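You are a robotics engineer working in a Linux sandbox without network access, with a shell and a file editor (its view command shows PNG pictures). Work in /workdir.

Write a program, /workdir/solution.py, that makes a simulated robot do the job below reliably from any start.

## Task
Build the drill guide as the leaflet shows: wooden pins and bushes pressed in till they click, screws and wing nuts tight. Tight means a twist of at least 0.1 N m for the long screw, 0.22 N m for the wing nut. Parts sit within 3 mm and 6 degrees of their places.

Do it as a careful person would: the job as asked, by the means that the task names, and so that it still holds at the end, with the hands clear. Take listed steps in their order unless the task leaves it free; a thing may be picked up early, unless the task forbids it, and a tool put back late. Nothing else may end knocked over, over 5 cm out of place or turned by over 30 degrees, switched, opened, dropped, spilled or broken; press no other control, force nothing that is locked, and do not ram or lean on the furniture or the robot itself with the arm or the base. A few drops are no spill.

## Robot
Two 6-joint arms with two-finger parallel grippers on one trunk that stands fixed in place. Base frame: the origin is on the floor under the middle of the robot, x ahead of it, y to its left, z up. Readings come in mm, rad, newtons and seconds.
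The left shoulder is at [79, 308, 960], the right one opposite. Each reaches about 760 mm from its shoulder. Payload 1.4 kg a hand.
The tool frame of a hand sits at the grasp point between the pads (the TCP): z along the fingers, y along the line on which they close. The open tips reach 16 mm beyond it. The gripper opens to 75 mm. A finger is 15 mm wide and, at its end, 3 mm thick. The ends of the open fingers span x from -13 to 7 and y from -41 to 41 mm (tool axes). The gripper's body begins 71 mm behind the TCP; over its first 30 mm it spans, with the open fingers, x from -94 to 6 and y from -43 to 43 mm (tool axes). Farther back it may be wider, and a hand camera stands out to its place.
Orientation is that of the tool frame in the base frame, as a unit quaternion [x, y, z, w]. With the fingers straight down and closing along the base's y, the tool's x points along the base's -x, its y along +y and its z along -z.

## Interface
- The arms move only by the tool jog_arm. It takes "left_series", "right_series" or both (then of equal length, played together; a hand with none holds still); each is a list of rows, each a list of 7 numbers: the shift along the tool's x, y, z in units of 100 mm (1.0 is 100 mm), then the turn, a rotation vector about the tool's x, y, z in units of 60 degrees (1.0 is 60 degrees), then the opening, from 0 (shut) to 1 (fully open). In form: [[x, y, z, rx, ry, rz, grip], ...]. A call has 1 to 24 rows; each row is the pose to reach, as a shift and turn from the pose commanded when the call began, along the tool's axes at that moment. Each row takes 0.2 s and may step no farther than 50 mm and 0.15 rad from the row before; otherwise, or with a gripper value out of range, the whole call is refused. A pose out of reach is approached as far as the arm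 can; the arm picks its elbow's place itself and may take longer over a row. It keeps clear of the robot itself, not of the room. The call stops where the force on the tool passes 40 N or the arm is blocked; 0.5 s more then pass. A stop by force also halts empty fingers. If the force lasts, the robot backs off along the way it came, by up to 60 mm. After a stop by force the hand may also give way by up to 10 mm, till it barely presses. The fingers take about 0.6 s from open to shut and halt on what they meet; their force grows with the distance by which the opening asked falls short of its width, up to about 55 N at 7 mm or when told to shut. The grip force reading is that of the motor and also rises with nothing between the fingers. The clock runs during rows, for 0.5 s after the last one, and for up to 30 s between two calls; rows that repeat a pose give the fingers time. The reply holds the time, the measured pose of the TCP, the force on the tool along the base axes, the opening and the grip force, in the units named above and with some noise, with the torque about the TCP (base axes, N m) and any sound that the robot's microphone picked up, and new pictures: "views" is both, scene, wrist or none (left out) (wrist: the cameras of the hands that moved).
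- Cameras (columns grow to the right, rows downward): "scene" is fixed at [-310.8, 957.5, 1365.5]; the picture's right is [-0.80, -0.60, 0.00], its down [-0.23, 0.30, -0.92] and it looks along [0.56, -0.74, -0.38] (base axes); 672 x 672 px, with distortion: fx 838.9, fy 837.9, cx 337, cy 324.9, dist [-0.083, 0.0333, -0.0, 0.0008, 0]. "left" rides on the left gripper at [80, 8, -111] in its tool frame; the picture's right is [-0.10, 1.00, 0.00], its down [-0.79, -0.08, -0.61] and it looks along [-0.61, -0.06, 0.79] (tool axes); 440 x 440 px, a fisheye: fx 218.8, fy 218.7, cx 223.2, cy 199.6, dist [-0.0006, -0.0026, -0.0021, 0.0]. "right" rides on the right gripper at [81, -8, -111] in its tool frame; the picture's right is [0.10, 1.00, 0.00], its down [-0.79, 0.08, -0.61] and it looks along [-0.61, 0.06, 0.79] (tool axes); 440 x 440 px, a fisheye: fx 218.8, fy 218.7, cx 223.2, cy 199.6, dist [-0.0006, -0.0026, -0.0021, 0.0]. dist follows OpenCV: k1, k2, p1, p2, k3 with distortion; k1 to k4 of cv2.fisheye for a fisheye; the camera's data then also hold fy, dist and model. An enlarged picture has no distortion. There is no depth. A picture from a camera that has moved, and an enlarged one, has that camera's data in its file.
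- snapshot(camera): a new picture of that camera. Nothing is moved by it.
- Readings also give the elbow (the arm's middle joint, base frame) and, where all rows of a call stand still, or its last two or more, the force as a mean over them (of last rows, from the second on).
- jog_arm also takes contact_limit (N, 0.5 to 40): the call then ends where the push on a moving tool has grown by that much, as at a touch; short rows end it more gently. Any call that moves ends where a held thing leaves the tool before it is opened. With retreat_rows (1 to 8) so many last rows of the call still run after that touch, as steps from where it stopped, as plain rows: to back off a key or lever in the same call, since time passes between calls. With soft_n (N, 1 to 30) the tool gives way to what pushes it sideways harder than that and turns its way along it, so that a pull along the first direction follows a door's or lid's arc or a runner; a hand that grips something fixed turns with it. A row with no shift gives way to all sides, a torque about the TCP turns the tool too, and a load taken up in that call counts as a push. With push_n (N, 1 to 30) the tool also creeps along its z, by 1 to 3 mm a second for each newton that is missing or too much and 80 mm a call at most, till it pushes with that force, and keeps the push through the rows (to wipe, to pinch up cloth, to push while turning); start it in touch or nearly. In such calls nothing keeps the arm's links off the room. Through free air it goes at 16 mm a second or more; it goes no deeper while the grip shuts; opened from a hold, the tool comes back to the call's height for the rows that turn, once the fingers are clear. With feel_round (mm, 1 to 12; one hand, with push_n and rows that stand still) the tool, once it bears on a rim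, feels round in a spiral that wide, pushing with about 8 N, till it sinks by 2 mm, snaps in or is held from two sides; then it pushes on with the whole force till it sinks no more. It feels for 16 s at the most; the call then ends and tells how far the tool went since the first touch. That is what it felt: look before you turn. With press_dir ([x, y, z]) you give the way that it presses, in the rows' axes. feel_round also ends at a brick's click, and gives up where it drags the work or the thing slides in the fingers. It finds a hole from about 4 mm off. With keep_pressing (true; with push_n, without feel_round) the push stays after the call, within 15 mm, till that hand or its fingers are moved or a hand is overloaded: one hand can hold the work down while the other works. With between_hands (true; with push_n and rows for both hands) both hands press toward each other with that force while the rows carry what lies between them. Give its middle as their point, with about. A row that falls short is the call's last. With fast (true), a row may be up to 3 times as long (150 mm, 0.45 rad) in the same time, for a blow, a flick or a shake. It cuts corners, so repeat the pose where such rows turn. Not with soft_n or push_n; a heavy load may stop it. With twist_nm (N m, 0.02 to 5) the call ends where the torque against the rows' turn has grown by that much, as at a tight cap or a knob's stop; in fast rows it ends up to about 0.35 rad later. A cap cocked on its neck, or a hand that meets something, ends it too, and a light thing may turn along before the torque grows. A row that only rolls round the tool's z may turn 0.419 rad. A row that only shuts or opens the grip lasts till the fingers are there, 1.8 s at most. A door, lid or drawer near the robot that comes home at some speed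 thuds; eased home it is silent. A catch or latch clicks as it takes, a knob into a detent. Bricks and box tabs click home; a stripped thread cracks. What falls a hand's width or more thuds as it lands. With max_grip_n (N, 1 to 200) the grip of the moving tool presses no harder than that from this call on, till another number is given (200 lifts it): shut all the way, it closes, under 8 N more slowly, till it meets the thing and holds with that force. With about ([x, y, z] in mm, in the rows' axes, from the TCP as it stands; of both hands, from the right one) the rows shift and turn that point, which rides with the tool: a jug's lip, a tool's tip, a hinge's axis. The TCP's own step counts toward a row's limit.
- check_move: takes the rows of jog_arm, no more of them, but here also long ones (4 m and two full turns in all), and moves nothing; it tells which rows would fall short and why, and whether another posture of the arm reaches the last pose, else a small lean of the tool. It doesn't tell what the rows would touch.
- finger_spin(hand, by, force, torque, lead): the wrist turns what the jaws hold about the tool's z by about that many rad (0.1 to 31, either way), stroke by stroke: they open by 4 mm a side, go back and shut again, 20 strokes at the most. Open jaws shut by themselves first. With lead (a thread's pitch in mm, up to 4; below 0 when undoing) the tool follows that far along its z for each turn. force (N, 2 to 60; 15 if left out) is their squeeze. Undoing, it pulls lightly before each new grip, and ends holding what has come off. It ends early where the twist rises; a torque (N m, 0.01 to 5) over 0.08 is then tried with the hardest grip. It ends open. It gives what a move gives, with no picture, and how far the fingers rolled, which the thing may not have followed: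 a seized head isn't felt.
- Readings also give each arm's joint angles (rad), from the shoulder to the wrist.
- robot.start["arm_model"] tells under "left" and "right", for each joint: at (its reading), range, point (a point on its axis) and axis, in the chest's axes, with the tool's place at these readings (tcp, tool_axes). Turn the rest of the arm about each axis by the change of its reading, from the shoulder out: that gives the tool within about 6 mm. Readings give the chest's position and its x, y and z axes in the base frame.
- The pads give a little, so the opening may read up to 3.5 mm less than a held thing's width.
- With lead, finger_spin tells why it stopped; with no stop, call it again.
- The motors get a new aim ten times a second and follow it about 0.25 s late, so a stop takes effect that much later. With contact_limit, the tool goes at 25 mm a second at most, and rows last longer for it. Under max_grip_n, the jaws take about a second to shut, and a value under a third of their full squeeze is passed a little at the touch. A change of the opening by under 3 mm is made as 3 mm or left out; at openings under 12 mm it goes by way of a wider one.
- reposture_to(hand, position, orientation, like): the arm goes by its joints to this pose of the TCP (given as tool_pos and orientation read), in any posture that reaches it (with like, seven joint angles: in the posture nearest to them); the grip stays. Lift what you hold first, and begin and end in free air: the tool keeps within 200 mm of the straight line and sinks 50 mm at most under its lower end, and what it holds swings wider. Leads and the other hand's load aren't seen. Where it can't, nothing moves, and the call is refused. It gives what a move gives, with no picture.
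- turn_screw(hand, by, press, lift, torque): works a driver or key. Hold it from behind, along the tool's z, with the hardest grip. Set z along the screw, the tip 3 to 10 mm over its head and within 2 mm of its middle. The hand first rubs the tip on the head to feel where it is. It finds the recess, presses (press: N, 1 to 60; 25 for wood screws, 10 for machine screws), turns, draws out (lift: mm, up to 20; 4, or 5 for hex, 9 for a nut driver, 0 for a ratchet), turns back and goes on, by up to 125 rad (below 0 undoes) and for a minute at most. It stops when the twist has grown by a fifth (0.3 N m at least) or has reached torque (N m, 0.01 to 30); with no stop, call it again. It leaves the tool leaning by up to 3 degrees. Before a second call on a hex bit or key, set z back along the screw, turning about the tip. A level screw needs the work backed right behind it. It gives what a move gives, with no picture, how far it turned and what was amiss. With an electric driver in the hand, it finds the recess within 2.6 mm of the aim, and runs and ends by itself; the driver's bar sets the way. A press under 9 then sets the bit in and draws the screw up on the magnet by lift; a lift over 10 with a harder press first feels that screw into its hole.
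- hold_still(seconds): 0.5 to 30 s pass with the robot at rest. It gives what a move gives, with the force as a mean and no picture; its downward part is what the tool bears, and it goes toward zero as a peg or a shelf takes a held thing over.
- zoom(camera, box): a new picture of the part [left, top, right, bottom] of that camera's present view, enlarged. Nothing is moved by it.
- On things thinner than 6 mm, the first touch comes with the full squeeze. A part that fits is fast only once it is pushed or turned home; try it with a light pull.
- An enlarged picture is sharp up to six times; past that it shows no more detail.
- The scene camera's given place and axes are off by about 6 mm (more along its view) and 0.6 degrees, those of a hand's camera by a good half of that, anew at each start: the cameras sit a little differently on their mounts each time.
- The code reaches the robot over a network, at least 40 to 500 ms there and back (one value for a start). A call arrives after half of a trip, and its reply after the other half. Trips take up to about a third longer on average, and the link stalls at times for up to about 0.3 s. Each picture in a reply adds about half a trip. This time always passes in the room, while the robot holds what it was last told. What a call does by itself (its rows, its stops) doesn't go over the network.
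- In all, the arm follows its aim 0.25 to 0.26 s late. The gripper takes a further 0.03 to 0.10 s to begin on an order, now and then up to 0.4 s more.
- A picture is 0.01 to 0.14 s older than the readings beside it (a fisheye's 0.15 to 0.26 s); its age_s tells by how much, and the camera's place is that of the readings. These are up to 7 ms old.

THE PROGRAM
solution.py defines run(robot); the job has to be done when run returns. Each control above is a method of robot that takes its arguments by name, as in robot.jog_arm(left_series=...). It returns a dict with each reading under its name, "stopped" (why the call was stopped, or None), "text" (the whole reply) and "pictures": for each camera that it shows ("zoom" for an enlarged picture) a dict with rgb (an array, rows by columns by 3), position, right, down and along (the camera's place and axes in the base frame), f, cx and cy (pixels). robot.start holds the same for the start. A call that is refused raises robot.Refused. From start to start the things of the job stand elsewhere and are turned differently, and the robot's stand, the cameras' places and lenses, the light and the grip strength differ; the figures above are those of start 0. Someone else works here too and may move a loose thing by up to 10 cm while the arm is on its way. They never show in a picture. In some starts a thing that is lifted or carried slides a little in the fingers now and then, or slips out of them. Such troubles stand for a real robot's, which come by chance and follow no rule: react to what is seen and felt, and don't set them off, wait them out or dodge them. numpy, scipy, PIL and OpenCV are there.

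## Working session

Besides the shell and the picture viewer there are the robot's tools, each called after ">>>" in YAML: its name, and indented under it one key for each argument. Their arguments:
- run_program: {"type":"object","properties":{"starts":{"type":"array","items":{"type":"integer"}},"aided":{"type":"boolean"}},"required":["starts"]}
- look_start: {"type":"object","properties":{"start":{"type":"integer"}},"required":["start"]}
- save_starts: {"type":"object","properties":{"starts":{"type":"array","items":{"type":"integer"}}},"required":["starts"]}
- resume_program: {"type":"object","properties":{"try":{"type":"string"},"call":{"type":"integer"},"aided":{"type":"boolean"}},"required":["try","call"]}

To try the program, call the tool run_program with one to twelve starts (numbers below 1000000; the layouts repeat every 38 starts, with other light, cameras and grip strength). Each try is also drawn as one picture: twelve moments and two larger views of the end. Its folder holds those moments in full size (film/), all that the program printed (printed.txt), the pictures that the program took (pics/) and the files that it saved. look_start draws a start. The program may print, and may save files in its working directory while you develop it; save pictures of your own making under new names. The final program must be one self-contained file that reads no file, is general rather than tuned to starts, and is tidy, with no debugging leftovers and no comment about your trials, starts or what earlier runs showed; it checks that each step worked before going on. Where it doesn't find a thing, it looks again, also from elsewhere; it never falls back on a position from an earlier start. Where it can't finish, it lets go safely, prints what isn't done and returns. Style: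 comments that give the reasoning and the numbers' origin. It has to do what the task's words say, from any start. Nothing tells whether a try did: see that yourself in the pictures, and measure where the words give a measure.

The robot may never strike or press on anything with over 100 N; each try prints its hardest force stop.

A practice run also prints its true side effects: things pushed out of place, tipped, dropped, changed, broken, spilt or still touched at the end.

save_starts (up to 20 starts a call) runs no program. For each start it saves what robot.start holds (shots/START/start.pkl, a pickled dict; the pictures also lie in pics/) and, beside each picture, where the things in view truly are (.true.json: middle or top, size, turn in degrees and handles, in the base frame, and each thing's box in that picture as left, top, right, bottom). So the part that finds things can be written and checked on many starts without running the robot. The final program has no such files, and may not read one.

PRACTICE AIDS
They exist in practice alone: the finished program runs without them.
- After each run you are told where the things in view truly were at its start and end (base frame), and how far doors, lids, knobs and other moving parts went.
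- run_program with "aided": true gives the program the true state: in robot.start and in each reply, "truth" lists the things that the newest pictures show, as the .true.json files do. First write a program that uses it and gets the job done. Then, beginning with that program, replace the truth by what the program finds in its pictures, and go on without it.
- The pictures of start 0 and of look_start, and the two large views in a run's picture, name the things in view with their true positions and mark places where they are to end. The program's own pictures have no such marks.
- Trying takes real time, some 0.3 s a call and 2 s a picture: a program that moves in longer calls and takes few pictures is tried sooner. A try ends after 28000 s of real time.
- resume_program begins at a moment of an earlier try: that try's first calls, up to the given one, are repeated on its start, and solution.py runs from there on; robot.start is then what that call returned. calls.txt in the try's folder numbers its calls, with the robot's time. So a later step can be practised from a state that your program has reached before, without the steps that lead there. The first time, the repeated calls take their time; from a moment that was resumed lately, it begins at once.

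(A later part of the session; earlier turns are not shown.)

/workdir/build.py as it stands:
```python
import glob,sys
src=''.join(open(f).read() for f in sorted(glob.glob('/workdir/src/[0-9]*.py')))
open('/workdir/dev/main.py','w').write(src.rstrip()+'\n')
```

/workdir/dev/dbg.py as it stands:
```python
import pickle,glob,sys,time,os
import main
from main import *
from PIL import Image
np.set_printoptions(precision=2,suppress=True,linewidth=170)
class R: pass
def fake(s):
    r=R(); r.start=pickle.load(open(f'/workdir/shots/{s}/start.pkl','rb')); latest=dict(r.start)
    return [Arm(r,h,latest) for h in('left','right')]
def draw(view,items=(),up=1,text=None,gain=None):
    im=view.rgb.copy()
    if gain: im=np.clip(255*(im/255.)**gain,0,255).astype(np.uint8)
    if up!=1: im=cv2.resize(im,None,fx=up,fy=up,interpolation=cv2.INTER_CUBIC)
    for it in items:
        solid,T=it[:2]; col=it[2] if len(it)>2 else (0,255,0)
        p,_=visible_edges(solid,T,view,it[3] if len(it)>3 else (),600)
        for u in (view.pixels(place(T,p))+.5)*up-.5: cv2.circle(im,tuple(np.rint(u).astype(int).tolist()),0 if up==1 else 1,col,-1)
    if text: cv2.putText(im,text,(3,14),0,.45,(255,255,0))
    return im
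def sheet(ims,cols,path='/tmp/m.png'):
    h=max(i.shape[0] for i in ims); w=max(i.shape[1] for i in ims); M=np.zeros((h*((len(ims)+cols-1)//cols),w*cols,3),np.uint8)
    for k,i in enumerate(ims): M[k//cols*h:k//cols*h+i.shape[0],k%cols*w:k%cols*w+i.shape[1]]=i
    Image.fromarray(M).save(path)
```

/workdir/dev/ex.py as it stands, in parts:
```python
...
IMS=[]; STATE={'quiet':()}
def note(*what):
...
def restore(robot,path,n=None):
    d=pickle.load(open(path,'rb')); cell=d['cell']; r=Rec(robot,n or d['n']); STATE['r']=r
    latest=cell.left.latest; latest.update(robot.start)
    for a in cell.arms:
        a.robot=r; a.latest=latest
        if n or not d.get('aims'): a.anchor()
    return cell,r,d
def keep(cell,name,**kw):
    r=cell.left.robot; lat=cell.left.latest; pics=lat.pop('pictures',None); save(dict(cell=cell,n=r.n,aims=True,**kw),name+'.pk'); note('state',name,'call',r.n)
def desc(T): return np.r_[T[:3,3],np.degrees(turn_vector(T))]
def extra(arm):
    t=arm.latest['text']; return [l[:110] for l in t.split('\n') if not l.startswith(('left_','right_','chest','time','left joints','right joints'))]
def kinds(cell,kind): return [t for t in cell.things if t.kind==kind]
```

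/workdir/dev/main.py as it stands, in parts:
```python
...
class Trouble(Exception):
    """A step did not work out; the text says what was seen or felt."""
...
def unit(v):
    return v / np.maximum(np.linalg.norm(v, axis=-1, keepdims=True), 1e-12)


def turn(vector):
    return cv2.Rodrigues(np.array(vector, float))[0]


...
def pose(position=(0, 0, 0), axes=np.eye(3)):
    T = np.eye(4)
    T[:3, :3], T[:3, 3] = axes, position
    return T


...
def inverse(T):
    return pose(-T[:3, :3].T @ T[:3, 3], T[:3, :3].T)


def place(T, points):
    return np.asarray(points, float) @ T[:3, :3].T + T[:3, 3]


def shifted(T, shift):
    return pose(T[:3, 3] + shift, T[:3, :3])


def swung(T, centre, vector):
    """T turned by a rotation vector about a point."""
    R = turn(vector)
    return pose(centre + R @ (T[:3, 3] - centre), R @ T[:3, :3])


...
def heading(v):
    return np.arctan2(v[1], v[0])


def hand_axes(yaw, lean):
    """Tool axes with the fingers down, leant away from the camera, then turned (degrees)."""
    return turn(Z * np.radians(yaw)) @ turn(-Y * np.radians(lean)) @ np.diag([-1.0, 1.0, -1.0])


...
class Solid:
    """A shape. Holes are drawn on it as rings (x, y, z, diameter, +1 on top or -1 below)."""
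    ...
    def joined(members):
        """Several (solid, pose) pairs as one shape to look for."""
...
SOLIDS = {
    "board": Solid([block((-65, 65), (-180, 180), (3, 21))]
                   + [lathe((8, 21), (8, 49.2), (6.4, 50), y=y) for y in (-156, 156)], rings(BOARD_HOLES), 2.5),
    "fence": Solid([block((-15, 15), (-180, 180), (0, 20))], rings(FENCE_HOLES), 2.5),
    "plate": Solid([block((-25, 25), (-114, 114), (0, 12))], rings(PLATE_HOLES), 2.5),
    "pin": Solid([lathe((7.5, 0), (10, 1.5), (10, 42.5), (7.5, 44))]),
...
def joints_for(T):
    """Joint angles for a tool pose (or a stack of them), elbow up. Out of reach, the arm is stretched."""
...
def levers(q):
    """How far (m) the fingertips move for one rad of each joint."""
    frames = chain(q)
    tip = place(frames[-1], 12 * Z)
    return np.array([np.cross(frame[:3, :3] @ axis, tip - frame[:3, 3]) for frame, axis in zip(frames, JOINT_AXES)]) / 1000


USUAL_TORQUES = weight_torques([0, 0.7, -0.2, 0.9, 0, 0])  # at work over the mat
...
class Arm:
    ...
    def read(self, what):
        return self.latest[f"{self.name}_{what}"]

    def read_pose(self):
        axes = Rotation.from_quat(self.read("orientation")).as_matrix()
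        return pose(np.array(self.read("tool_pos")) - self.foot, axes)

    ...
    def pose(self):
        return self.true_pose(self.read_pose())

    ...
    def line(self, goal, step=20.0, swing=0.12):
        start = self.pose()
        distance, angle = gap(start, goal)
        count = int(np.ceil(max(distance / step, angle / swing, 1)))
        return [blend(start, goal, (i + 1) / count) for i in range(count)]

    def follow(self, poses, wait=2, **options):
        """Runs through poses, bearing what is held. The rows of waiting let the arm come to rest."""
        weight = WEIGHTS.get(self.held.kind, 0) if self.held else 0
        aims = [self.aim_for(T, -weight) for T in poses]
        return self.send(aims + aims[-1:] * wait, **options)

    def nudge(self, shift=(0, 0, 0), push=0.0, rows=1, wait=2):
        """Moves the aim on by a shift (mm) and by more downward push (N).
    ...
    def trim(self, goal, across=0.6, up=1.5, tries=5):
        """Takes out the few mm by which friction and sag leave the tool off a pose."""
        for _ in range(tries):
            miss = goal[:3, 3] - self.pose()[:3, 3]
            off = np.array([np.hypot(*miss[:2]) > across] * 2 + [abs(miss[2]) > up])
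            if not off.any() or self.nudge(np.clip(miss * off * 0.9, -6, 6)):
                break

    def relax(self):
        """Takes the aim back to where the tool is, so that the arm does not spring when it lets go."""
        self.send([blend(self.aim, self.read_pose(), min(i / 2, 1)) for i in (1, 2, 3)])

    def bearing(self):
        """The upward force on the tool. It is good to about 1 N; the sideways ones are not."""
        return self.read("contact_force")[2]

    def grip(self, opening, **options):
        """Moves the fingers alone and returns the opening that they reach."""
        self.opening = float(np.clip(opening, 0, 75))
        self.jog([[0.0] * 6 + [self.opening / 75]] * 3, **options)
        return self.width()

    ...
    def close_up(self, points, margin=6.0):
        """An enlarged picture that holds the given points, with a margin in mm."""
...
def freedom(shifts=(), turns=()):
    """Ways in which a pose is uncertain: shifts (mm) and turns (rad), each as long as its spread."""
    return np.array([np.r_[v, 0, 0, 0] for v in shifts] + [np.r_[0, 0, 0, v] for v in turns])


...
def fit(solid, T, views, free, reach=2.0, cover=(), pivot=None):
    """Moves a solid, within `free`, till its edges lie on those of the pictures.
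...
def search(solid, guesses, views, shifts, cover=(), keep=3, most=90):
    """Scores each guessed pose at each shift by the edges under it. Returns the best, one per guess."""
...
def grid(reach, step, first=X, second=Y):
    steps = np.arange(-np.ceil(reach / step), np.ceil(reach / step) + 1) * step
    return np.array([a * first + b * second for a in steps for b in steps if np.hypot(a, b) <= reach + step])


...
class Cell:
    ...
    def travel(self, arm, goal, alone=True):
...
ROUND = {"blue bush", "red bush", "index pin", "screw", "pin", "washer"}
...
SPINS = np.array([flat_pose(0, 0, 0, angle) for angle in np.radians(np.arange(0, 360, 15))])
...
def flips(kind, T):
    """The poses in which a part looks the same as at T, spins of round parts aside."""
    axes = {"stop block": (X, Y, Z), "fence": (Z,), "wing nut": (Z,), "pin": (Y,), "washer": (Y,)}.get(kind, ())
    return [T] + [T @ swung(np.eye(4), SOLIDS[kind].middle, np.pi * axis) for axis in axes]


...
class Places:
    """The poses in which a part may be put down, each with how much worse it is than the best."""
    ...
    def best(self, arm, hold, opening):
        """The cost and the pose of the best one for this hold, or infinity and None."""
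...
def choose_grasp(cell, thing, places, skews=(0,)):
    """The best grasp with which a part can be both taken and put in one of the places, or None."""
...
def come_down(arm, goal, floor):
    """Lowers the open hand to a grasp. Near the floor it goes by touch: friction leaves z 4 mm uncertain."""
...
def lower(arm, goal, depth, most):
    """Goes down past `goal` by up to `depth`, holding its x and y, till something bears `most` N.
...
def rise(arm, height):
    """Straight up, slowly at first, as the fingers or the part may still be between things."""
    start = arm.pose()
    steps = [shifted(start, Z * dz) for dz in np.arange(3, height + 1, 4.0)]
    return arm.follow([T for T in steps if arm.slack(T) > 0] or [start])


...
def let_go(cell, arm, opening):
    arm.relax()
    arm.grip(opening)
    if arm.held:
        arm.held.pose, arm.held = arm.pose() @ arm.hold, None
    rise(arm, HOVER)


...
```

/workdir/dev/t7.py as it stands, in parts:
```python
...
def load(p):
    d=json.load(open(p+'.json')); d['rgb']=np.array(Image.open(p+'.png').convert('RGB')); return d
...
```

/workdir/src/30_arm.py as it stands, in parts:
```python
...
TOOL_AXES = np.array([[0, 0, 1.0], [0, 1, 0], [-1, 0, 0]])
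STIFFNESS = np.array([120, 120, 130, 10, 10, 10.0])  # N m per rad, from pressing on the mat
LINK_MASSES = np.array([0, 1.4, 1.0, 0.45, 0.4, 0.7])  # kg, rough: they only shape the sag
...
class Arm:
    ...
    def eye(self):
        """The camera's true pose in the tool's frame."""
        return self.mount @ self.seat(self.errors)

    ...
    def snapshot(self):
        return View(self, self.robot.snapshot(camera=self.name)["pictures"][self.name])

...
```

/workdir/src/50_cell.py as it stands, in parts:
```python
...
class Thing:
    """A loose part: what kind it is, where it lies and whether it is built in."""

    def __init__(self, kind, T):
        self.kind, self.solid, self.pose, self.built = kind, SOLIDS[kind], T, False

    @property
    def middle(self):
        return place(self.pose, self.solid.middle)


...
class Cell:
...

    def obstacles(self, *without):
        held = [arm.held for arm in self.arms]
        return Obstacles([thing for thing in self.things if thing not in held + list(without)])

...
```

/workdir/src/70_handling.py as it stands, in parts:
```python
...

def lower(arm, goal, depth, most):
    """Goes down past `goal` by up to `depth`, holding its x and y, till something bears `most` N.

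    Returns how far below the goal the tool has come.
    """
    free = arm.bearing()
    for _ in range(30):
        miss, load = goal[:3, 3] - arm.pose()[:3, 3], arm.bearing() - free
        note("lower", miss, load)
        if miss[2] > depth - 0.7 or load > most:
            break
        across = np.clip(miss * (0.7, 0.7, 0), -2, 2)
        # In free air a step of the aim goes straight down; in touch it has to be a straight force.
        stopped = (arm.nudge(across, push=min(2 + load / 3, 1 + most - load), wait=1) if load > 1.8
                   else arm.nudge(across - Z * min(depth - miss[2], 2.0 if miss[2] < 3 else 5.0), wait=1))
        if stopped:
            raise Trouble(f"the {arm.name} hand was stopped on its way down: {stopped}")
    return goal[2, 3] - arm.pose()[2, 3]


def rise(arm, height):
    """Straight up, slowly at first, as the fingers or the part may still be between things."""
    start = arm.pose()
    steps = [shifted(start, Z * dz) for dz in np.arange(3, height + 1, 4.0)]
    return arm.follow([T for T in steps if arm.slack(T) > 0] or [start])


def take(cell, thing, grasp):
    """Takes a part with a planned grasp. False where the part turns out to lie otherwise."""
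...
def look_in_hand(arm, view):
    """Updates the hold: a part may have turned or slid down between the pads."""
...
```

View /workdir/runs/034_start0/m.png

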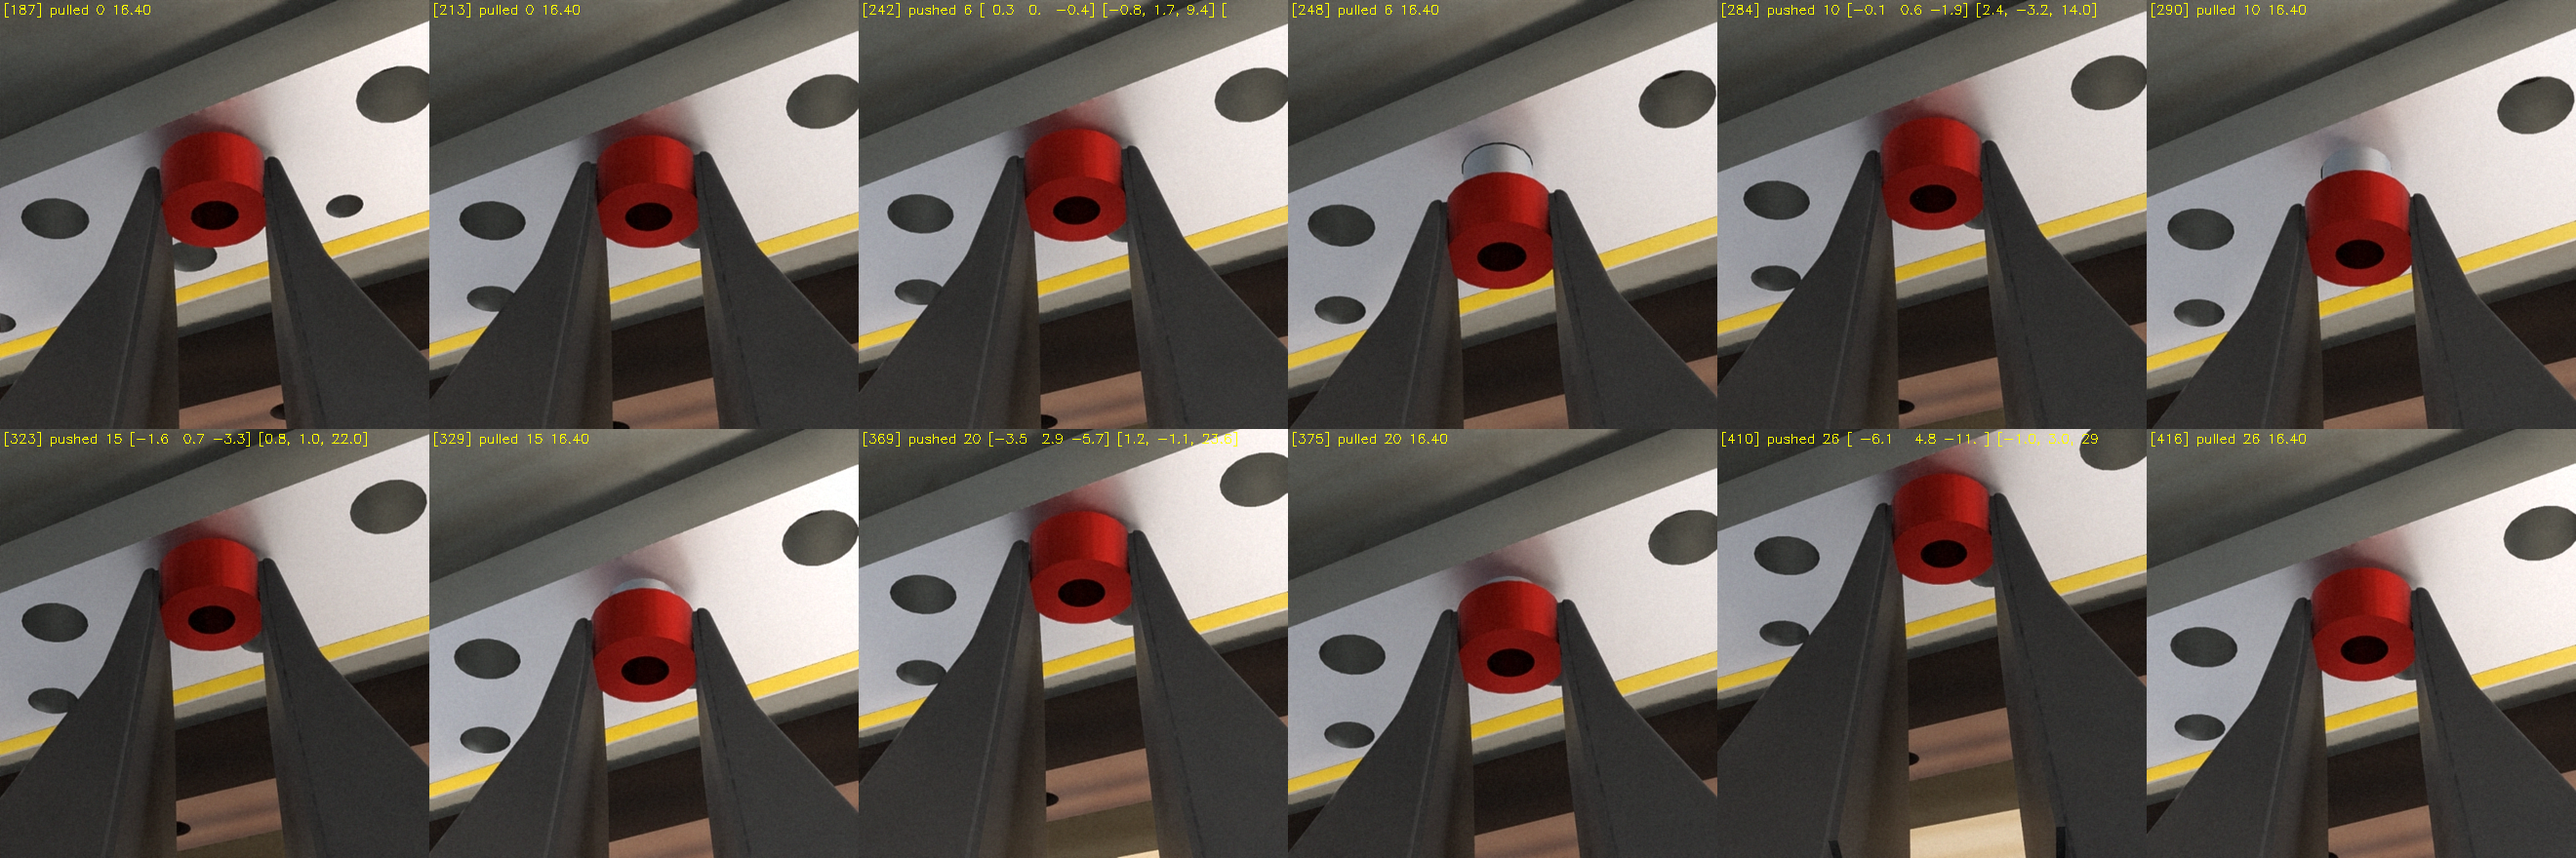

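```bash
cd /workdir && python - <<'E'
p='dev/ex.py'; s=open(p).read()
s=s.replace("    return cell,r,d","    for t in cell.things: t.solid=SOLIDS[t.kind]\n    return cell,r,d")
s=s.replace("'left joints','right joints'))","'left joints','right joints','stops so far'))")
open(p,'w').write(s)
E
cat > solution.py <<'E'
import sys; sys.path.insert(0,'/workdir/dev')
from ex import *
STATE['quiet']=('lower','look','grip')
def run(robot):
  try:
    cell,r,d=restore(robot,'/workdir/runs/015_start1/a.pk',124); arm=cell.left; board=kinds(cell,'board')[0]; pin=arm.held; DATA=[]
    print('sag',arm.errors[9:15]*1000)
    hole=lambda: place(board.pose,(40,48,21))
    def height(tag):
        v=arm.close_up([hole(),hole()+Z*44],16); P=pose(hole()-Z*10)
        B,s=fit(board.solid,board.pose,[v],freedom((3*X,3*Y,.5*Z),(0.005*Z,)),3,[(pin.solid,P)],pivot=hole()); P=pose(place(B,(40,48,11)))
        P=search(pin.solid,[P],[v],np.outer(np.arange(-4,12,.5),Z),[(board.solid,B)])[0]
        P,s2=fit(pin.solid,P,[v],freedom((3*Z,.3*X,.3*Y),(.02*X,.02*Y)),1,[(board.solid,B)],pivot=hole()); note(tag,(v,pin.solid,P,board.solid,B),s,s2,'depth',place(B,(40,48,21))[2]-P[2,3],(B-board.pose)[:3,3],extra(arm)); return B
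    M=shifted(arm.pose(),hole()-(arm.pose()@arm.hold)[:3,3])
    arm.follow(arm.line(shifted(M,4*Z),3)); dep=lower(arm,M,7,3.5); note('depth',dep)
    for k in range(6):
        if dep>4: break
        for a in range(4): arm.nudge((3+k)*turn(Z*a*np.pi/2)@X*1.0,wait=0)
        dep=M[2,3]-arm.pose()[2,3]; note('wig',dep,arm.read('contact_force'))
    G=arm.pose(); let_go(cell,arm,22); board.pose=height('dropped'); keep(cell,'a')
    def pull():
        G2=shifted(G,hole()+(0,0,-10)-(G@hold)[:3,3]); arm.opening=22; cell.travel(arm,shifted(G2,20*Z)); come_down(arm,G2,700); arm.grip(0); S=arm.pose()
        for k in range(6):
            arm.nudge(3*Z); print('  up',(arm.pose()-S)[:3,3],arm.read('contact_force'),extra(arm))
            if arm.pose()[2,3]-S[2,3]>3.5: break
        height('pulled'); arm.follow([S]); let_go(cell,arm,22); height('back')
    hold=arm.hold; pull()
    ax=hand_axes(-30,15); 
    for f in (6,12,20,28):
        P=pose(hole()+Z*33-ax@(3,0,16),ax); arm.grip(0); arm.follow(arm.line(shifted(P,12*Z),8)); arm.trim(shifted(P,12*Z),.8,4)
        lower(arm,P,8,2.5); free=1.0
        while arm.bearing()-free<f and not arm.nudge(push=min(5,f+2-arm.bearing()),rows=2):
            DATA.append((joints_for(arm.aim),joints_for(arm.read_pose()),arm.read('contact_force'),arm.read('ft_torque'))); print('  push',(arm.pose()-P)[:3,3],arm.read('contact_force'),extra(arm))
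        note('at',f,(arm.close_up([hole(),hole()+Z*44],16),)); arm.relax(); rise(arm,14); arm.grip(22); height(f'after {f}')
    keep(cell,'b',DATA=DATA); pull()
  finally: sheet(IMS,6,'m.png')
E
```

```text
(no output)
```

>>> resume_program:
  try: "015_start1"
  call: 124

```text
start 1: the program ran to its end; ended at 391 s after 190 calls; force stops 0; side effects: none; picture: runs/035_start1/film.png
truly, at the start (base frame, mm): guide fence middle [355.0, -112.0, 752.0], turned -90.0 degrees; bush plate middle [285.0, -112.0, 748.0], turned -90.0 degrees; stop block middle [263.0, -304.0, 752.0], turned 74.0 degrees; wide washer middle [375.0, -362.0, 753.0], turned -90.0 degrees; stop block middle [256.0, -367.0, 752.0], turned 109.0 degrees; wide washer middle [375.0, -422.0, 753.0], turned -90.0 degrees; index pin middle [286.0, 70.0, 762.0], turned 119.0 degrees; blue drill bush middle [235.0, 220.0, 752.0], turned -147.0 degrees; red drill bush middle [265.0, 158.0, 752.0], turned 107.0 degrees; blue drill bush middle [332.0, 207.0, 753.0], turned -84.0 degrees; red drill bush middle [465.0, 236.0, 752.0], turned 31.0 degrees; blue drill bush middle [237.0, 305.0, 752.0], turned 131.0 degrees; red drill bush middle [379.0, 158.0, 752.0], turned 106.0 degrees; blue drill bush middle [230.0, 162.0, 752.0], turned 78.0 degrees; locating pin middle [425.0, 288.0, 764.0], turned -90.0 degrees; long screw middle [260.0, 34.0, 746.0], turned -19.0 degrees
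truly, at the end (base frame, mm): guide fence middle [355.0, -112.0, 752.0], turned -90.0 degrees; bush plate middle [285.0, -112.0, 748.0], turned -90.0 degrees; stop block middle [263.0, -304.0, 752.0], turned 74.0 degrees; wide washer middle [375.0, -362.0, 753.0], turned -90.0 degrees; stop block middle [256.0, -367.0, 752.0], turned 109.0 degrees; wide washer middle [375.0, -422.0, 753.0], turned -90.0 degrees; index pin middle [286.0, 70.0, 762.0], turned 119.0 degrees; blue drill bush middle [235.0, 220.0, 752.0], turned -147.0 degrees; red drill bush middle [265.0, 158.0, 752.0], turned 107.0 degrees; blue drill bush middle [335.0, 208.0, 751.0], turned -90.0 degrees; red drill bush middle [465.0, 236.0, 752.0], turned 31.0 degrees; blue drill bush middle [237.0, 305.0, 752.0], turned 131.0 degrees; red drill bush middle [379.0, 158.0, 752.0], turned 106.0 degrees; blue drill bush middle [230.0, 162.0, 752.0], turned 78.0 degrees; locating pin middle [425.0, 288.0, 764.0], turned -90.0 degrees; long screw middle [260.0, 34.0, 746.0], turned -19.0 degrees
.7, 2.4]
[151] wig 1.88 [-6.5, 5.3, 2.8]
[155] wig 2.07 [-10.1, 8.3, 1.0]
[159] dropped 0.87 0.28 depth 6.65 [ 2.2  0.5 -0.8] [] #0
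[159] state a call 159
  up [ 1.1 -0.   3.1] [-1.9, 1.9, -0.5] []
  up [ 0.9 -0.4  5.5] [-2.4, 1.5, -0.7] []
[172] pulled 0.90 0.32 depth 11.44 [-0.1  0.1 -0.3] [] #1
[177] back 0.88 0.25 depth 11.52 [-0.4 -0.2  0.3] [] #2
  push [-11.6   9.7 -25.3] [-2.6, 3.2, -0.8] []
  push [-14.3  12.  -30.5] [-3.2, 2.8, 3.3] []
  push [-15.2  12.3 -31.2] [-3.3, 3.4, 5.4] []
  push [-15.   12.8 -31.3] [0.7, -0.7, 6.2] []
  push [-15.2  12.7 -32. ] [-2.6, 2.8, 7.1] []
[198] at 6 #3
[202] after 6 0.90 0.20 depth 13.20 [ 0.4 -0.  -0.5] [] #4
  push [-11.1   9.7 -27.1] [0.7, 0.2, -0.1] []
  push [-13.1  11.3 -30.5] [-3.6, 2.3, 3.9] []
  push [-13.2  12.1 -31.4] [-2.8, 3.3, 5.0] []
  push [-14.1  12.1 -32. ] [-3.5, 3.2, 8.1] []
  push [-15.2  12.4 -33.1] [-2.8, 3.1, 10.5] []
  push [-15.4  12.3 -33.5] [1.9, -1.7, 13.8] []
[227] at 12 #5
[231] after 12 0.88 0.21 depth 11.10 [ 0.9 -0.5 -0.1] [] #6
  push [-11.3   9.3 -20.3] [5.8, -4.8, -0.2] []
  push [-17.1  13.6 -29.9] [4.8, -4.4, 2.4] []
  push [-18.2  13.5 -31. ] [6.5, -4.6, 5.2] []
  push [-18.4  14.  -31.6] [2.5, -2.2, 7.5] []
  push [-19.6  14.2 -32.6] [-3.0, 1.8, 9.8] []
  push [-19.3  14.3 -33.2] [2.8, -2.0, 12.9] []
  push [-21.1  15.  -34.1] [-1.8, 0.8, 16.9] []
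  push [-21.1  15.4 -34.9] [-2.2, 2.0, 19.7] []
  push [-22.2  15.8 -36.5] [2.5, -2.6, 20.1] []
  push [-21.9  16.6 -36.8] [0.5, -1.1, 20.7] []
  push [-22.   16.3 -36.9] [-2.7, 1.9, 23.4] []
[256] at 20 #7
[260] after 20 0.45 0.42 depth 7.39 [-2.1  0.3  0.4] [] #8
  push [-11.7   9.6 -20.9] [-3.3, 3.0, -1.0] []
  push [-16.5  13.5 -30.3] [-2.9, 2.3, 0.3] []
  push [-16.9  14.3 -31.5] [-7.1, 4.9, 4.2] []
  push [-17.2  14.5 -31.8] [2.7, -1.1, 7.9] []
  push [-17.8  14.9 -32.5] [3.4, -3.2, 11.6] []
  push [-18.7  15.1 -33.1] [2.6, -1.8, 13.8] []
  push [-19.4  15.1 -33.6] [4.5, -3.6, 16.0] []
  push [-21.3  16.6 -35.9] [1.4, -1.1, 19.9] []
  push [-21.6  17.6 -37. ] [0.4, -0.1, 22.7] []
  push [-21.3  17.5 -37.7] [1.6, -2.7, 25.9] []
  push [-23.7  19.1 -43.4] [-1.2, 1.0, 26.7] []
  push [-24.2  18.9 -43.8] [1.8, -2.6, 28.3] []
  push [-24.3  18.8 -44.1] [2.1, -1.9, 29.7] []
[292] at 28 #9
[296] after 28 0.86 0.19 depth 11.11 [-1.  -1.4  0.3] [] #10
[296] state b call 296
  up [ 0.7 -1.   3.7] [3.2, -1.7, -1.0] []
[309] pulled 0.71 0.61 depth -0.80 [-1.2  0.  -0.1] [] #11
[314] back 0.93 0.30 depth 11.56 [ 0.  -1.1  0.1] [] #12
```

```bash
cd /workdir; head -14 runs/035_start1/printed.txt | cut -c1-170
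```

```text
sag [ 0.   1.6  2.  12.6 27.9 -0. ]
[131] depth 1.54
[135] wig 1.37 [3.7, -3.7, 3.3]
[139] wig 1.35 [1.1, 0.2, 0.4]
[143] wig 1.58 [2.3, -1.5, 2.7]
[147] wig 1.26 [8.7, -6.7, 2.4]
[151] wig 1.88 [-6.5, 5.3, 2.8]
[155] wig 2.07 [-10.1, 8.3, 1.0]
[159] dropped 0.87 0.28 depth 6.65 [ 2.2  0.5 -0.8] [] #0
[159] state a call 159
  up [ 1.1 -0.   3.1] [-1.9, 1.9, -0.5] []
  up [ 0.9 -0.4  5.5] [-2.4, 1.5, -0.7] []
[172] pulled 0.90 0.32 depth 11.44 [-0.1  0.1 -0.3] [] #1
[177] back 0.88 0.25 depth 11.52 [-0.4 -0.2  0.3] [] #2
```

View /workdir/runs/035_start1/m.png

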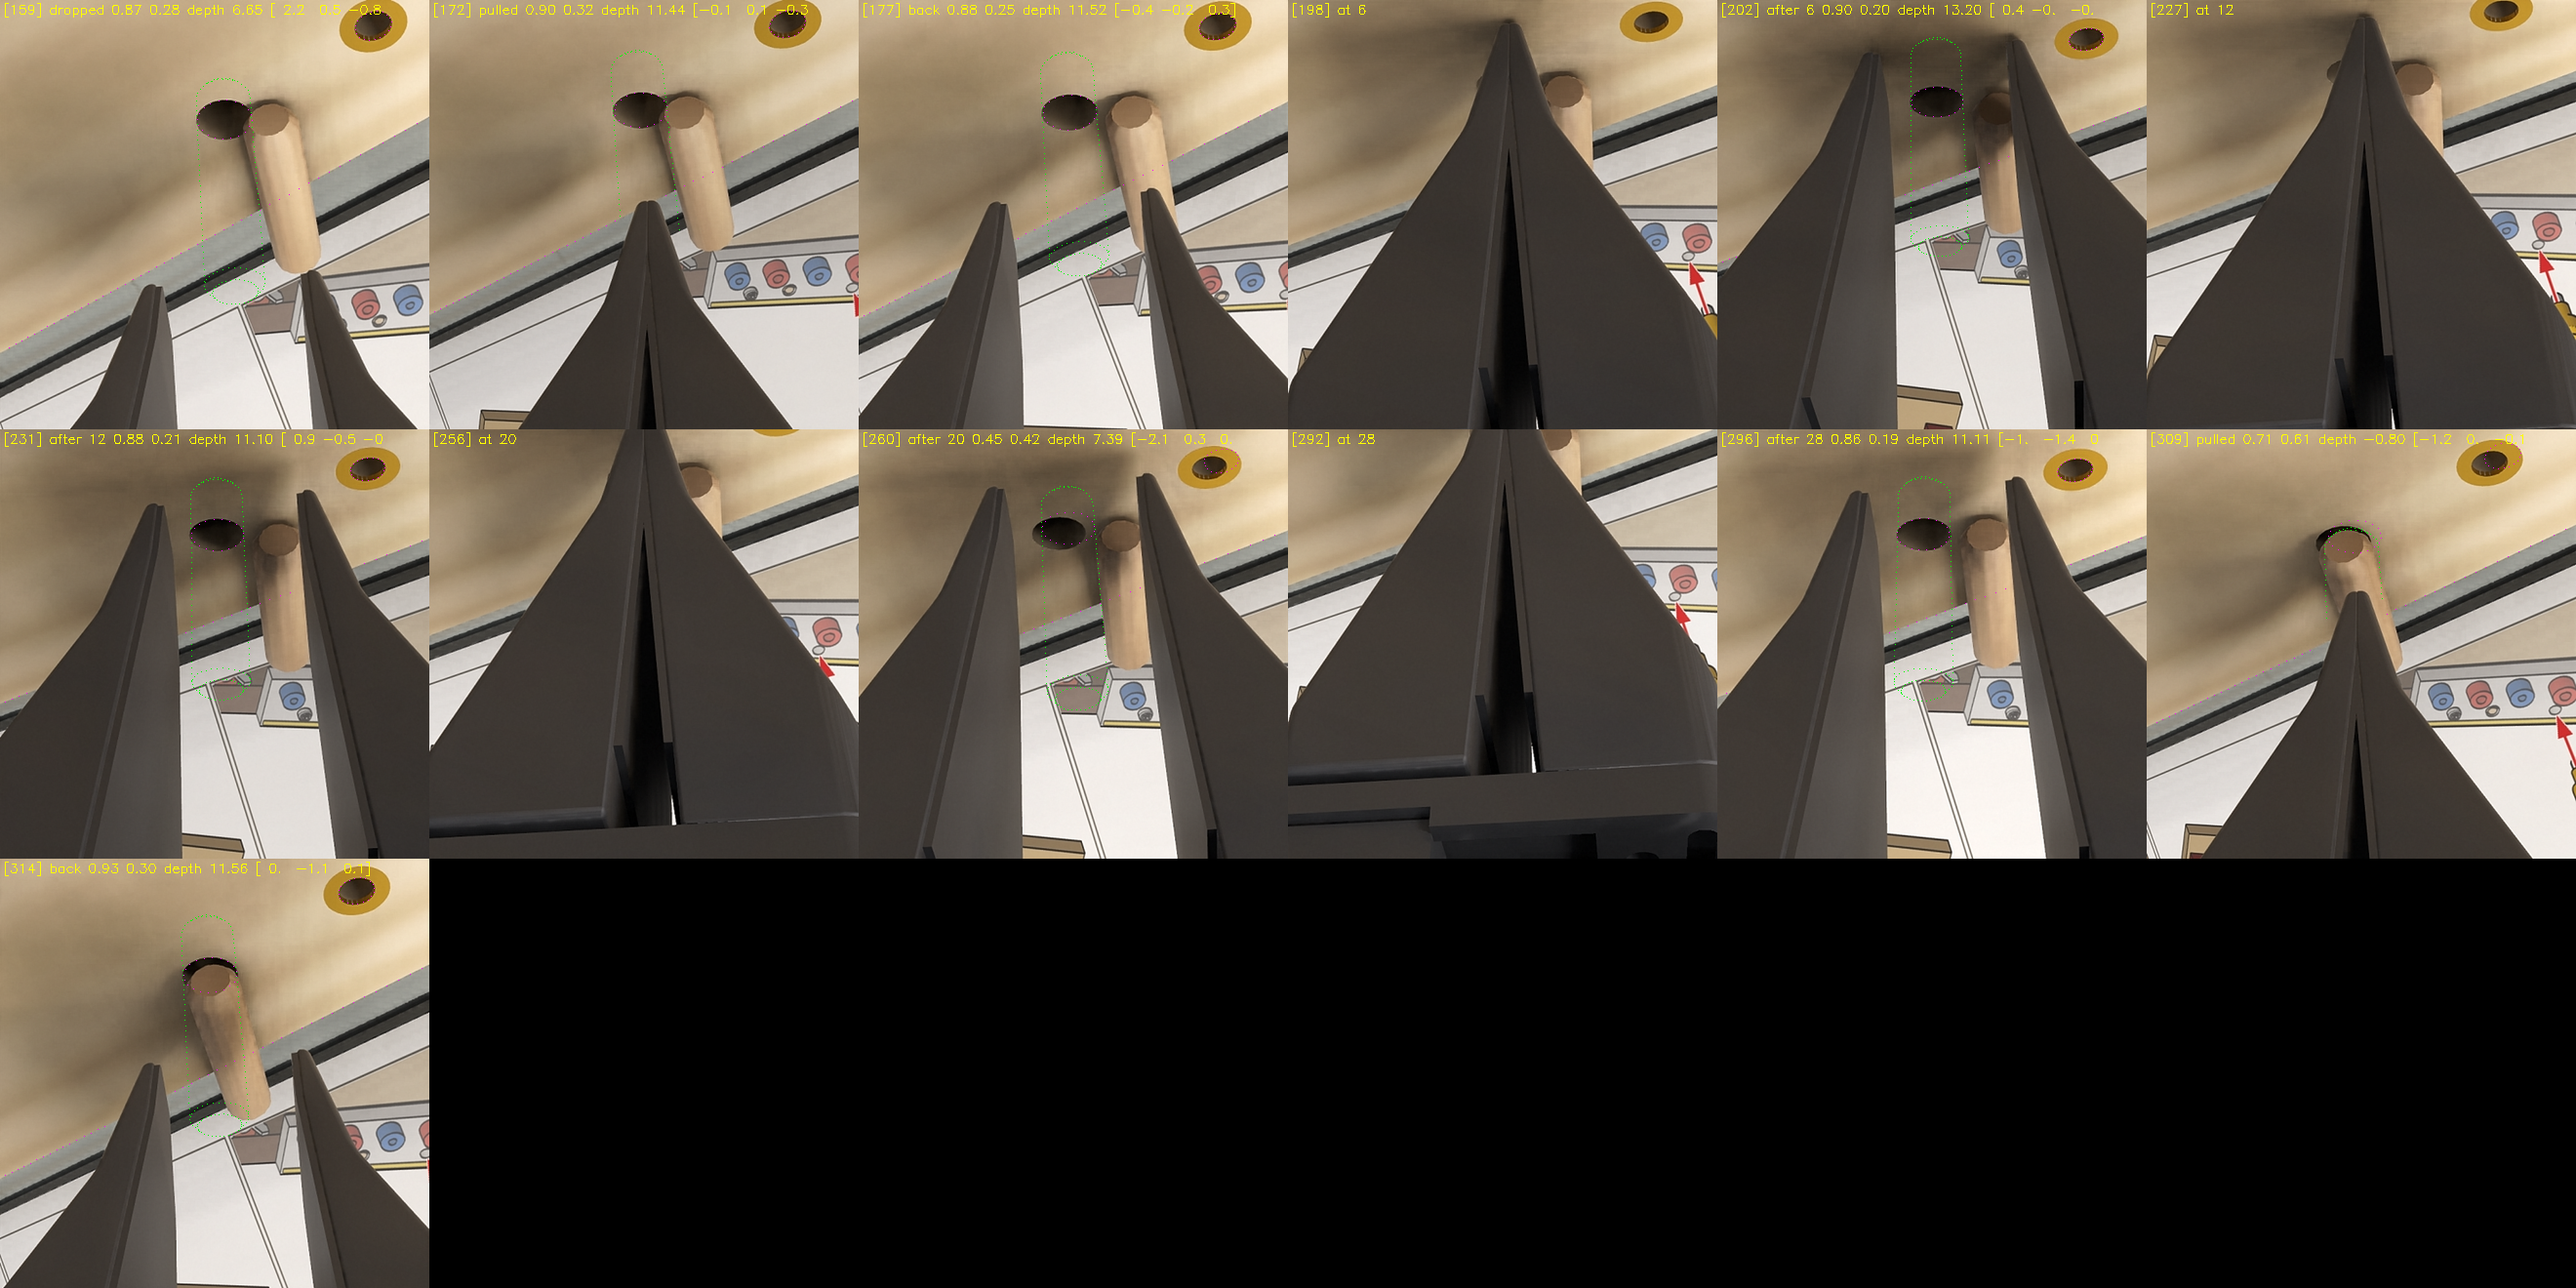

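```bash
cd /workdir && cat > /tmp/k.py <<'E'
import sys; sys.path.insert(0,'/workdir/dev')
from ex import *
np.set_printoptions(precision=2,suppress=True,linewidth=170)
d=pickle.load(open('runs/035_start1/b.pk','rb')); arm=d['cell'].left
for qa,qr,F,T in d['DATA'][-13:]:
    L=levers(qr); print(np.degrees(qa-qr), 'tau/Fz',(-L@Z*F[2]), F, 'K',(-L@Z*F[2]/(qa-qr))[1:4])
for s in (0,1,2,4,5,6,7,13,14,17,18,19):
    c=pickle.load(open(f'runs/014_start{s}/found.pk','rb'))['cell']; print(s,[a.errors[10:14]*1000 for a in c.arms])
print(USUAL_TORQUES)
E
python /tmp/k.py
```

```text
[ 0.02  1.09 -1.84  1.17  0.03  0.22] tau/Fz [-0.   -0.55 -0.3  -0.04  0.   -0.  ] [-3.3, 3.0, -1.0] K [-28.92   9.2   -2.13]
[ 0.02  1.31 -0.94  1.5   0.04  0.22] tau/Fz [ 0.    0.16  0.09  0.01 -0.    0.  ] [-2.9, 2.3, 0.3] K [ 7.1  -5.25  0.41]
[-0.04  2.05  0.58  1.82  0.09  0.22] tau/Fz [0.   2.27 1.2  0.14 0.   0.  ] [-7.1, 4.9, 4.2] K [ 63.48 118.74   4.53]
[ 0.02  3.76  0.31  3.34 -0.07  0.27] tau/Fz [ 0.    4.28  2.26  0.27 -0.    0.  ] [2.7, -1.1, 7.9] K [ 65.22 417.47   4.66]
[-0.    5.62 -0.37  5.14  0.05  0.13] tau/Fz [ 0.    6.27  3.33  0.4  -0.    0.  ] [3.4, -3.2, 11.6] K [  63.93 -510.35    4.49]
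[0.04 6.67 0.61 5.75 0.01 0.22] tau/Fz [ 0.    7.45  3.94  0.46 -0.    0.01] [2.6, -1.8, 13.8] K [ 63.95 371.1    4.61]
[0.05 7.49 2.1  6.   0.14 0.26] tau/Fz [0.   8.62 4.55 0.51 0.01 0.01] [4.5, -3.6, 16.0] K [ 65.94 123.92   4.91]
[0.06 9.47 0.85 7.86 0.14 0.28] tau/Fz [ 0.   10.68  5.63  0.62  0.01  0.01] [1.4, -1.1, 19.9] K [ 64.63 380.8    4.5 ]
[0.02 9.49 3.82 6.98 0.08 0.18] tau/Fz [ 0.   12.16  6.36  0.64  0.    0.01] [0.4, -0.1, 22.7] K [73.37 95.33  5.22]
[-0.06 10.11  5.64  7.09  0.28  0.25] tau/Fz [ 0.   13.87  7.24  0.71  0.02  0.01] [1.6, -2.7, 25.9] K [78.65 73.59  5.72]
[ 0.02 11.19  4.81  8.46  0.16  0.25] tau/Fz [ 0.   14.23  7.39  0.66  0.01  0.01] [-1.2, 1.0, 26.7] K [72.85 88.1   4.48]
[ 0.06 11.86  5.46  8.73  0.21  0.19] tau/Fz [ 0.   15.07  7.82  0.69  0.01  0.01] [1.8, -2.6, 28.3] K [72.8  82.    4.51]
[ 0.08 12.3   5.6   9.04  0.21  0.21] tau/Fz [ 0.   15.82  8.2   0.72  0.01  0.01] [2.1, -1.9, 29.7] K [73.71 83.94  4.57]
0 [array([ 3.48,  7.24,  1.61, 26.14]), array([ 3.31, -0.99, 12.4 , 22.45])]
1 [array([ 1.63,  2.03, 12.55, 27.93]), array([ 1.35,  6.1 ,  9.5 , 48.85])]
2 [array([ 1.25, -1.89, 16.17,  9.79]), array([ 3.15, -1.02, 27.68, -4.44])]
4 [array([-0.43,  6.91,  6.05, 27.16]), array([ 1.55,  0.55, 15.04, 38.75])]
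5 [array([ 1.06,  3.35,  8.99, 14.17]), array([ 4.44, -5.18, 19.  , 33.65])]
6 [array([ 1.91,  5.88,  7.32, 31.24]), array([ 2.18,  1.22, 11.77, 39.08])]
7 [array([ 3.81,  1.51, 10.38, 31.19]), array([ 1.37,  5.32,  6.36, 18.87])]
13 [array([ 3.87,  0.19, 10.4 , 15.74]), array([ 3.99,  5.71,  1.17, 22.88])]
14 [array([ 5.85,  2.27,  5.98, 18.76]), array([ 2.84,  2.51,  7.41, 27.91])]
17 [array([-0.12,  4.35,  7.86, 21.53]), array([ 2.37,  0.09, 14.29, 33.68])]
18 [array([ 2.47,  0.95, 11.07, 20.17]), array([ 4.87, -7.76, 21.26, 30.57])]
19 [array([-0.1 ,  3.7 ,  8.01, 19.65]), array([ 2.74, -1.83, 13.27, 26.66])]
[ 0.   10.44  5.01  0.11  0.    0.  ]
```

```bash
cd /workdir && python - <<'E'
p='src/30_arm.py'; s=open(p).read()
s=s.replace("STIFFNESS = np.array([120, 120, 130, 10, 10, 10.0])","STIFFNESS = np.array([72, 72, 72, 9, 8, 10.0])")
open(p,'w').write(s)
p='src/50_cell.py'; s=open(p).read()
s=s.replace('''        self.kind, self.solid, self.pose, self.built = kind, SOLIDS[kind], T, False
''','''        self.kind, self.solid, self.pose, self.seat = kind, SOLIDS[kind], T, None
''').replace("what kind it is, where it lies and whether it is built in.","what kind it is, where it lies and, once it is built in, its seat.")
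s=s.replace('''    def obstacles(self, *without):''','''    def all(self, kind):
        return [thing for thing in self.things if thing.kind == kind]

    def move(self, thing, T):
        """Takes up a new pose of a thing, and of all that is built onto it."""
        change = T @ inverse(thing.pose)
        whole = thing.kind == "board" or thing.seat
        for other in self.things:
            if other is thing or whole and (other.seat or other.kind == "board"):
                other.pose = change @ other.pose

    def obstacles(self, *without):''')
open(p,'w').write(s)
p='dev/ex.py'; s=open(p).read()
s=s.replace("    for t in cell.things: t.solid=SOLIDS[t.kind]\n","    for t in cell.things: t.solid=SOLIDS[t.kind]; t.seat=getattr(t,'seat',None)\n")
open(p,'w').write(s)
E
cat > src/75_seating.py <<'E'
# ======================================================================================
# Setting a part into its seat
# ======================================================================================

class Seat:
    """Where a part belongs, in the board's frame.

    travel: how far it goes down after it has met the rim of its hole, or the top of its peg.
    caught: from that depth on it cannot tip out any more. early: how much sooner than at the
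    bottom the hand may let go.
    """

    def __init__(self, kind, position, travel, caught, early):
        self.kind, self.local, self.travel, self.caught, self.early = kind, pose(position), travel, caught, early

    def poses(self, cell):
        """All poses in which the part is right."""
        T = cell.all("board")[0].pose @ self.local
        return T @ SPINS if self.kind in ROUND or self.kind == "wing nut" else np.array(flips(self.kind, T))


# The leaflet's steps 2 to 10, in its order.
SEATS = ([Seat("pin", (40, y, 9), 12, 4.5, 2) for y in (48, -48)]
         + [Seat("fence", (40, 0, 21), 32, 6, 1), Seat("plate", (30, 0, 41), 12, 4, 1)]
         + [Seat("screw", (40, y, 15), 38, 8, 24) for y in (80, -80)]
         + [Seat("red bush" if i % 2 else "blue bush", (17, 96 - 32 * i, 43), 10, 4.5, 3) for i in range(7)]
         + [Seat("stop block", (0, y, 21), 29, 5, 1) for y in (156, -156)]
         + [Seat("washer", (0, y, 41), 9, 3, 4) for y in (156, -156)]
         + [Seat("wing nut", (0, y, 43), 7, 1.5, 3) for y in (156, -156)]
         + [Seat("index pin", (41, 0, 43), 10, 4, 2)])
ON_PLATE = ("screw", "blue bush", "red bush", "index pin")


def sight_work(cell, kind, views, point, rise=0.5, reach=2.5):
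    """Fits what a part of this kind is set onto; the whole work is moved with it.

    Only what is rigid with the part's seat is fitted; all else just hides things.
    rise: how uncertain (mm) the height is. Returns how well the pictures bear the fit out.
    """
    rigid = ("plate",) if kind in ON_PLATE else ("board", "pin", "fence")
    members = [thing for thing in cell.things if thing.kind in rigid and (thing.seat or thing.kind == "board")]
    solid = Solid.joined([(thing.solid, inverse(members[0].pose) @ thing.pose) for thing in members])
    solid.middle = place(inverse(members[0].pose), point)
    arm = views[0].arm
    if arm.held:
        arm.held.pose = views[0].tool @ arm.hold
    cover = [(thing.solid, thing.pose) for thing in cell.things if thing not in members
             and np.linalg.norm(thing.middle - point) < thing.solid.radius + 90]
    T = members[0].pose
    if reach > 3:
        T = search(solid, [T], views, grid(reach, 1.0), cover, most=200)[0]
    T, support = fit(solid, T, views, freedom((3 * X, 3 * Y, rise * Z), (0.012 * Z,)), min(reach, 2), cover)
    note("work", kind, (views[-1], solid, T), support, place(T, solid.middle) - point, np.degrees(heading(T[:3, 0])))
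    if support > 0.45:
        cell.move(members[0], T)
    return support


def slide(arm, goal, way, free, caught):
    """Slides the part along `way` over the place `goal`, bearing lightly, till it drops in.

    The arm is a soft spring. Where the part sticks or meets a wall, the aim runs ahead of it;
    12 mm of that are some 3 N. Returns whether it is in, with the aim taken back.
    """
    start, sent, depth = arm.pose()[:3, 3], np.zeros(3), 0
    for _ in range(24):
        here = arm.pose()[:3, 3]
        miss, wound = (goal[:3, 3] - here) * (1, 1, 0), (sent - here + start) * (1, 1, 0)
        depth, load = goal[2, 3] - here[2], arm.bearing() - free
        note("slide", miss @ way, miss @ np.cross(Z, way), depth, load, wound @ way)
        if depth > caught or miss @ way < -4 or wound @ way > 12:
            break
        step = way * np.clip(miss @ way - 1, 1.5, 3) + np.clip(0.7 * (miss - (miss @ way) * way), -1, 1)
        arm.nudge(step, push=np.clip(0.5 * (3 - load), -1, 1), rows=2, wait=0)
        sent += step
    arm.nudge(-0.8 * wound, rows=2, wait=0)
    return depth > caught


def set_in(cell, arm, seat, target):
    """Sets the held part into its seat, in the pose `target`. Returns how deep it has gone.

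    One camera cannot tell a hole that is lower from one that is nearer. So the part is first
    set down beside its seat: in touch, a picture tells the way to the seat exactly. Tilted a
    little that way, the part then dips its leading edge in as it slides over.
    """
    board, thing = cell.all("board")[0], arm.held
    local = inverse(board.pose) @ target

    def entry():
        return shifted(board.pose @ local, seat.travel * Z)

    def mouth(way=np.zeros(3)):
        T = entry()
        return swung(T, place(T, thing.solid.middle) * (1, 1, 0) + Z * lowest(), TILT * np.cross(Z, way)) @ inverse(arm.hold)

    def lowest():
        return place(entry(), thing.solid.corners)[:, 2].min()

    def picture():
        return arm.close_up(place(arm.pose() @ arm.hold, thing.solid.corners), 16)

    way = unit((mouth() @ arm.eye() - entry())[:3, 3] * (1, 1, 0))
    cell.travel(arm, shifted(mouth(), 10 * Z - ASIDE * way))
    views = [arm.snapshot(), picture()]
    look_in_hand(arm, views[1])
    sight_work(cell, thing.kind, views, entry()[:3, 3], reach=6)
    beside = shifted(mouth(way), -ASIDE * way)
    arm.follow(arm.line(shifted(beside, 3 * Z), 3))
    free = lower(arm, beside, 5, 2.2)[1]
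    view = picture()
    look_in_hand(arm, view)
    cell.move(board, shifted(board.pose, Z * (place(arm.pose() @ arm.hold, thing.solid.corners)[:, 2].min() - lowest())))
    sight_work(cell, thing.kind, [view], entry()[:3, 3], rise=0.01, reach=4)
    level = arm.pose()[2, 3]
    for aside in (0, 0, 0.7, -0.7, 1.4, -1.4):
        goal = shifted(mouth(way), aside * np.cross(Z, way))
        goal[2, 3] = level
        if slide(arm, goal, way, free, seat.caught):
            break
        way = -way
    note("slid", aside, level - arm.pose()[2, 3], (picture(),))
    goal = pose((*arm.pose()[:2, 3], level), mouth()[:3, :3])
    return lower(arm, goal, seat.travel + 3, 5, free)[0]


TILT, ASIDE = 0.0, 6.0


E
python - <<'E'
p='/workdir/src/70_handling.py'; s=open(p).read()
a=s.index('def lower('); b=s.index('def rise(')
s=s[:a]+'''def lower(arm, goal, depth, most, free=None):
    """Goes down past `goal` by up to `depth`, holding its x and y, till something bears `most` N.

    free is the force that is read with nothing borne. Returns how far below the goal the tool
    has come, and that force.
    """
    readings = [arm.bearing()]
    for _ in range(30):
        miss, zero = goal[:3, 3] - arm.pose()[:3, 3], np.median(readings[:3]) if free is None else free
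        load = readings[-1] - zero
        note("lower", miss, load)
        if miss[2] > depth - 0.7 or load > most:
            break
        across = np.clip(miss * (0.7, 0.7, 0), -2, 2)
        # In free air a step of the aim goes straight down; in touch it has to be a straight force.
        stopped = (arm.nudge(push=min(1.5 + load / 3, 0.7 + most - load), wait=1) if load > 1.8
                   else arm.nudge(across - Z * min(depth - miss[2], 2.0 if miss[2] < 3 else 4.0), wait=1))
        if stopped:
            raise Trouble(f"the {arm.name} hand was stopped on its way down: {stopped}")
        readings.append(arm.bearing())
    return goal[2, 3] - arm.pose()[2, 3], zero


'''+s[b:]
open(p,'w').write(s)
E
python build.py; cat > solution.py <<'E'
import sys; sys.path.insert(0,'/workdir/dev')
from ex import *
STATE['quiet']=('lower','look','grip','slide')
def run(robot):
  try:
    cell,r,d=restore(robot,'/workdir/runs/014_start1/found.pk'); board=kinds(cell,'board')[0]
    for k,(seat,pin) in enumerate(zip(SEATS,kinds(cell,'pin'))):
        for _ in range(3):
            places=Places(cell,pin,seat.poses(cell),early=seat.early); g=choose_grasp(cell,pin,places); note('grasp',g.cost,g.arm.name,desc(g.hold))
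            if take(cell,pin,g): break
        arm=g.arm; cost,target=places.best(arm,arm.hold,16); keep(cell,f'a{k}')
        dep=set_in(cell,arm,seat,target); note('depth',dep,extra(arm))
        if dep<4: return
        let_go(cell,arm,22); S=board.pose@seat.local
        v=arm.close_up(place(S,pin.solid.corners),14); sight_work(cell,'pin',[v],S[:3,3]+12*Z); S=board.pose@seat.local
        P=search(pin.solid,[S],[v],np.outer(np.arange(-4,12,.5),Z),[(board.solid,board.pose)])[0]
        P,s=fit(pin.solid,P,[v],freedom((3*Z,.3*X,.3*Y),(.02*X,.02*Y)),1,[(board.solid,board.pose)],pivot=S[:3,3]+12*Z); note('high',(v,pin.solid,P),s,(P-S)[:3,3])
        pin.pose,pin.seat=S,seat; keep(cell,f'b{k}')
  finally: sheet(IMS,6,'m.png')
E
```

```text
(no output)
```

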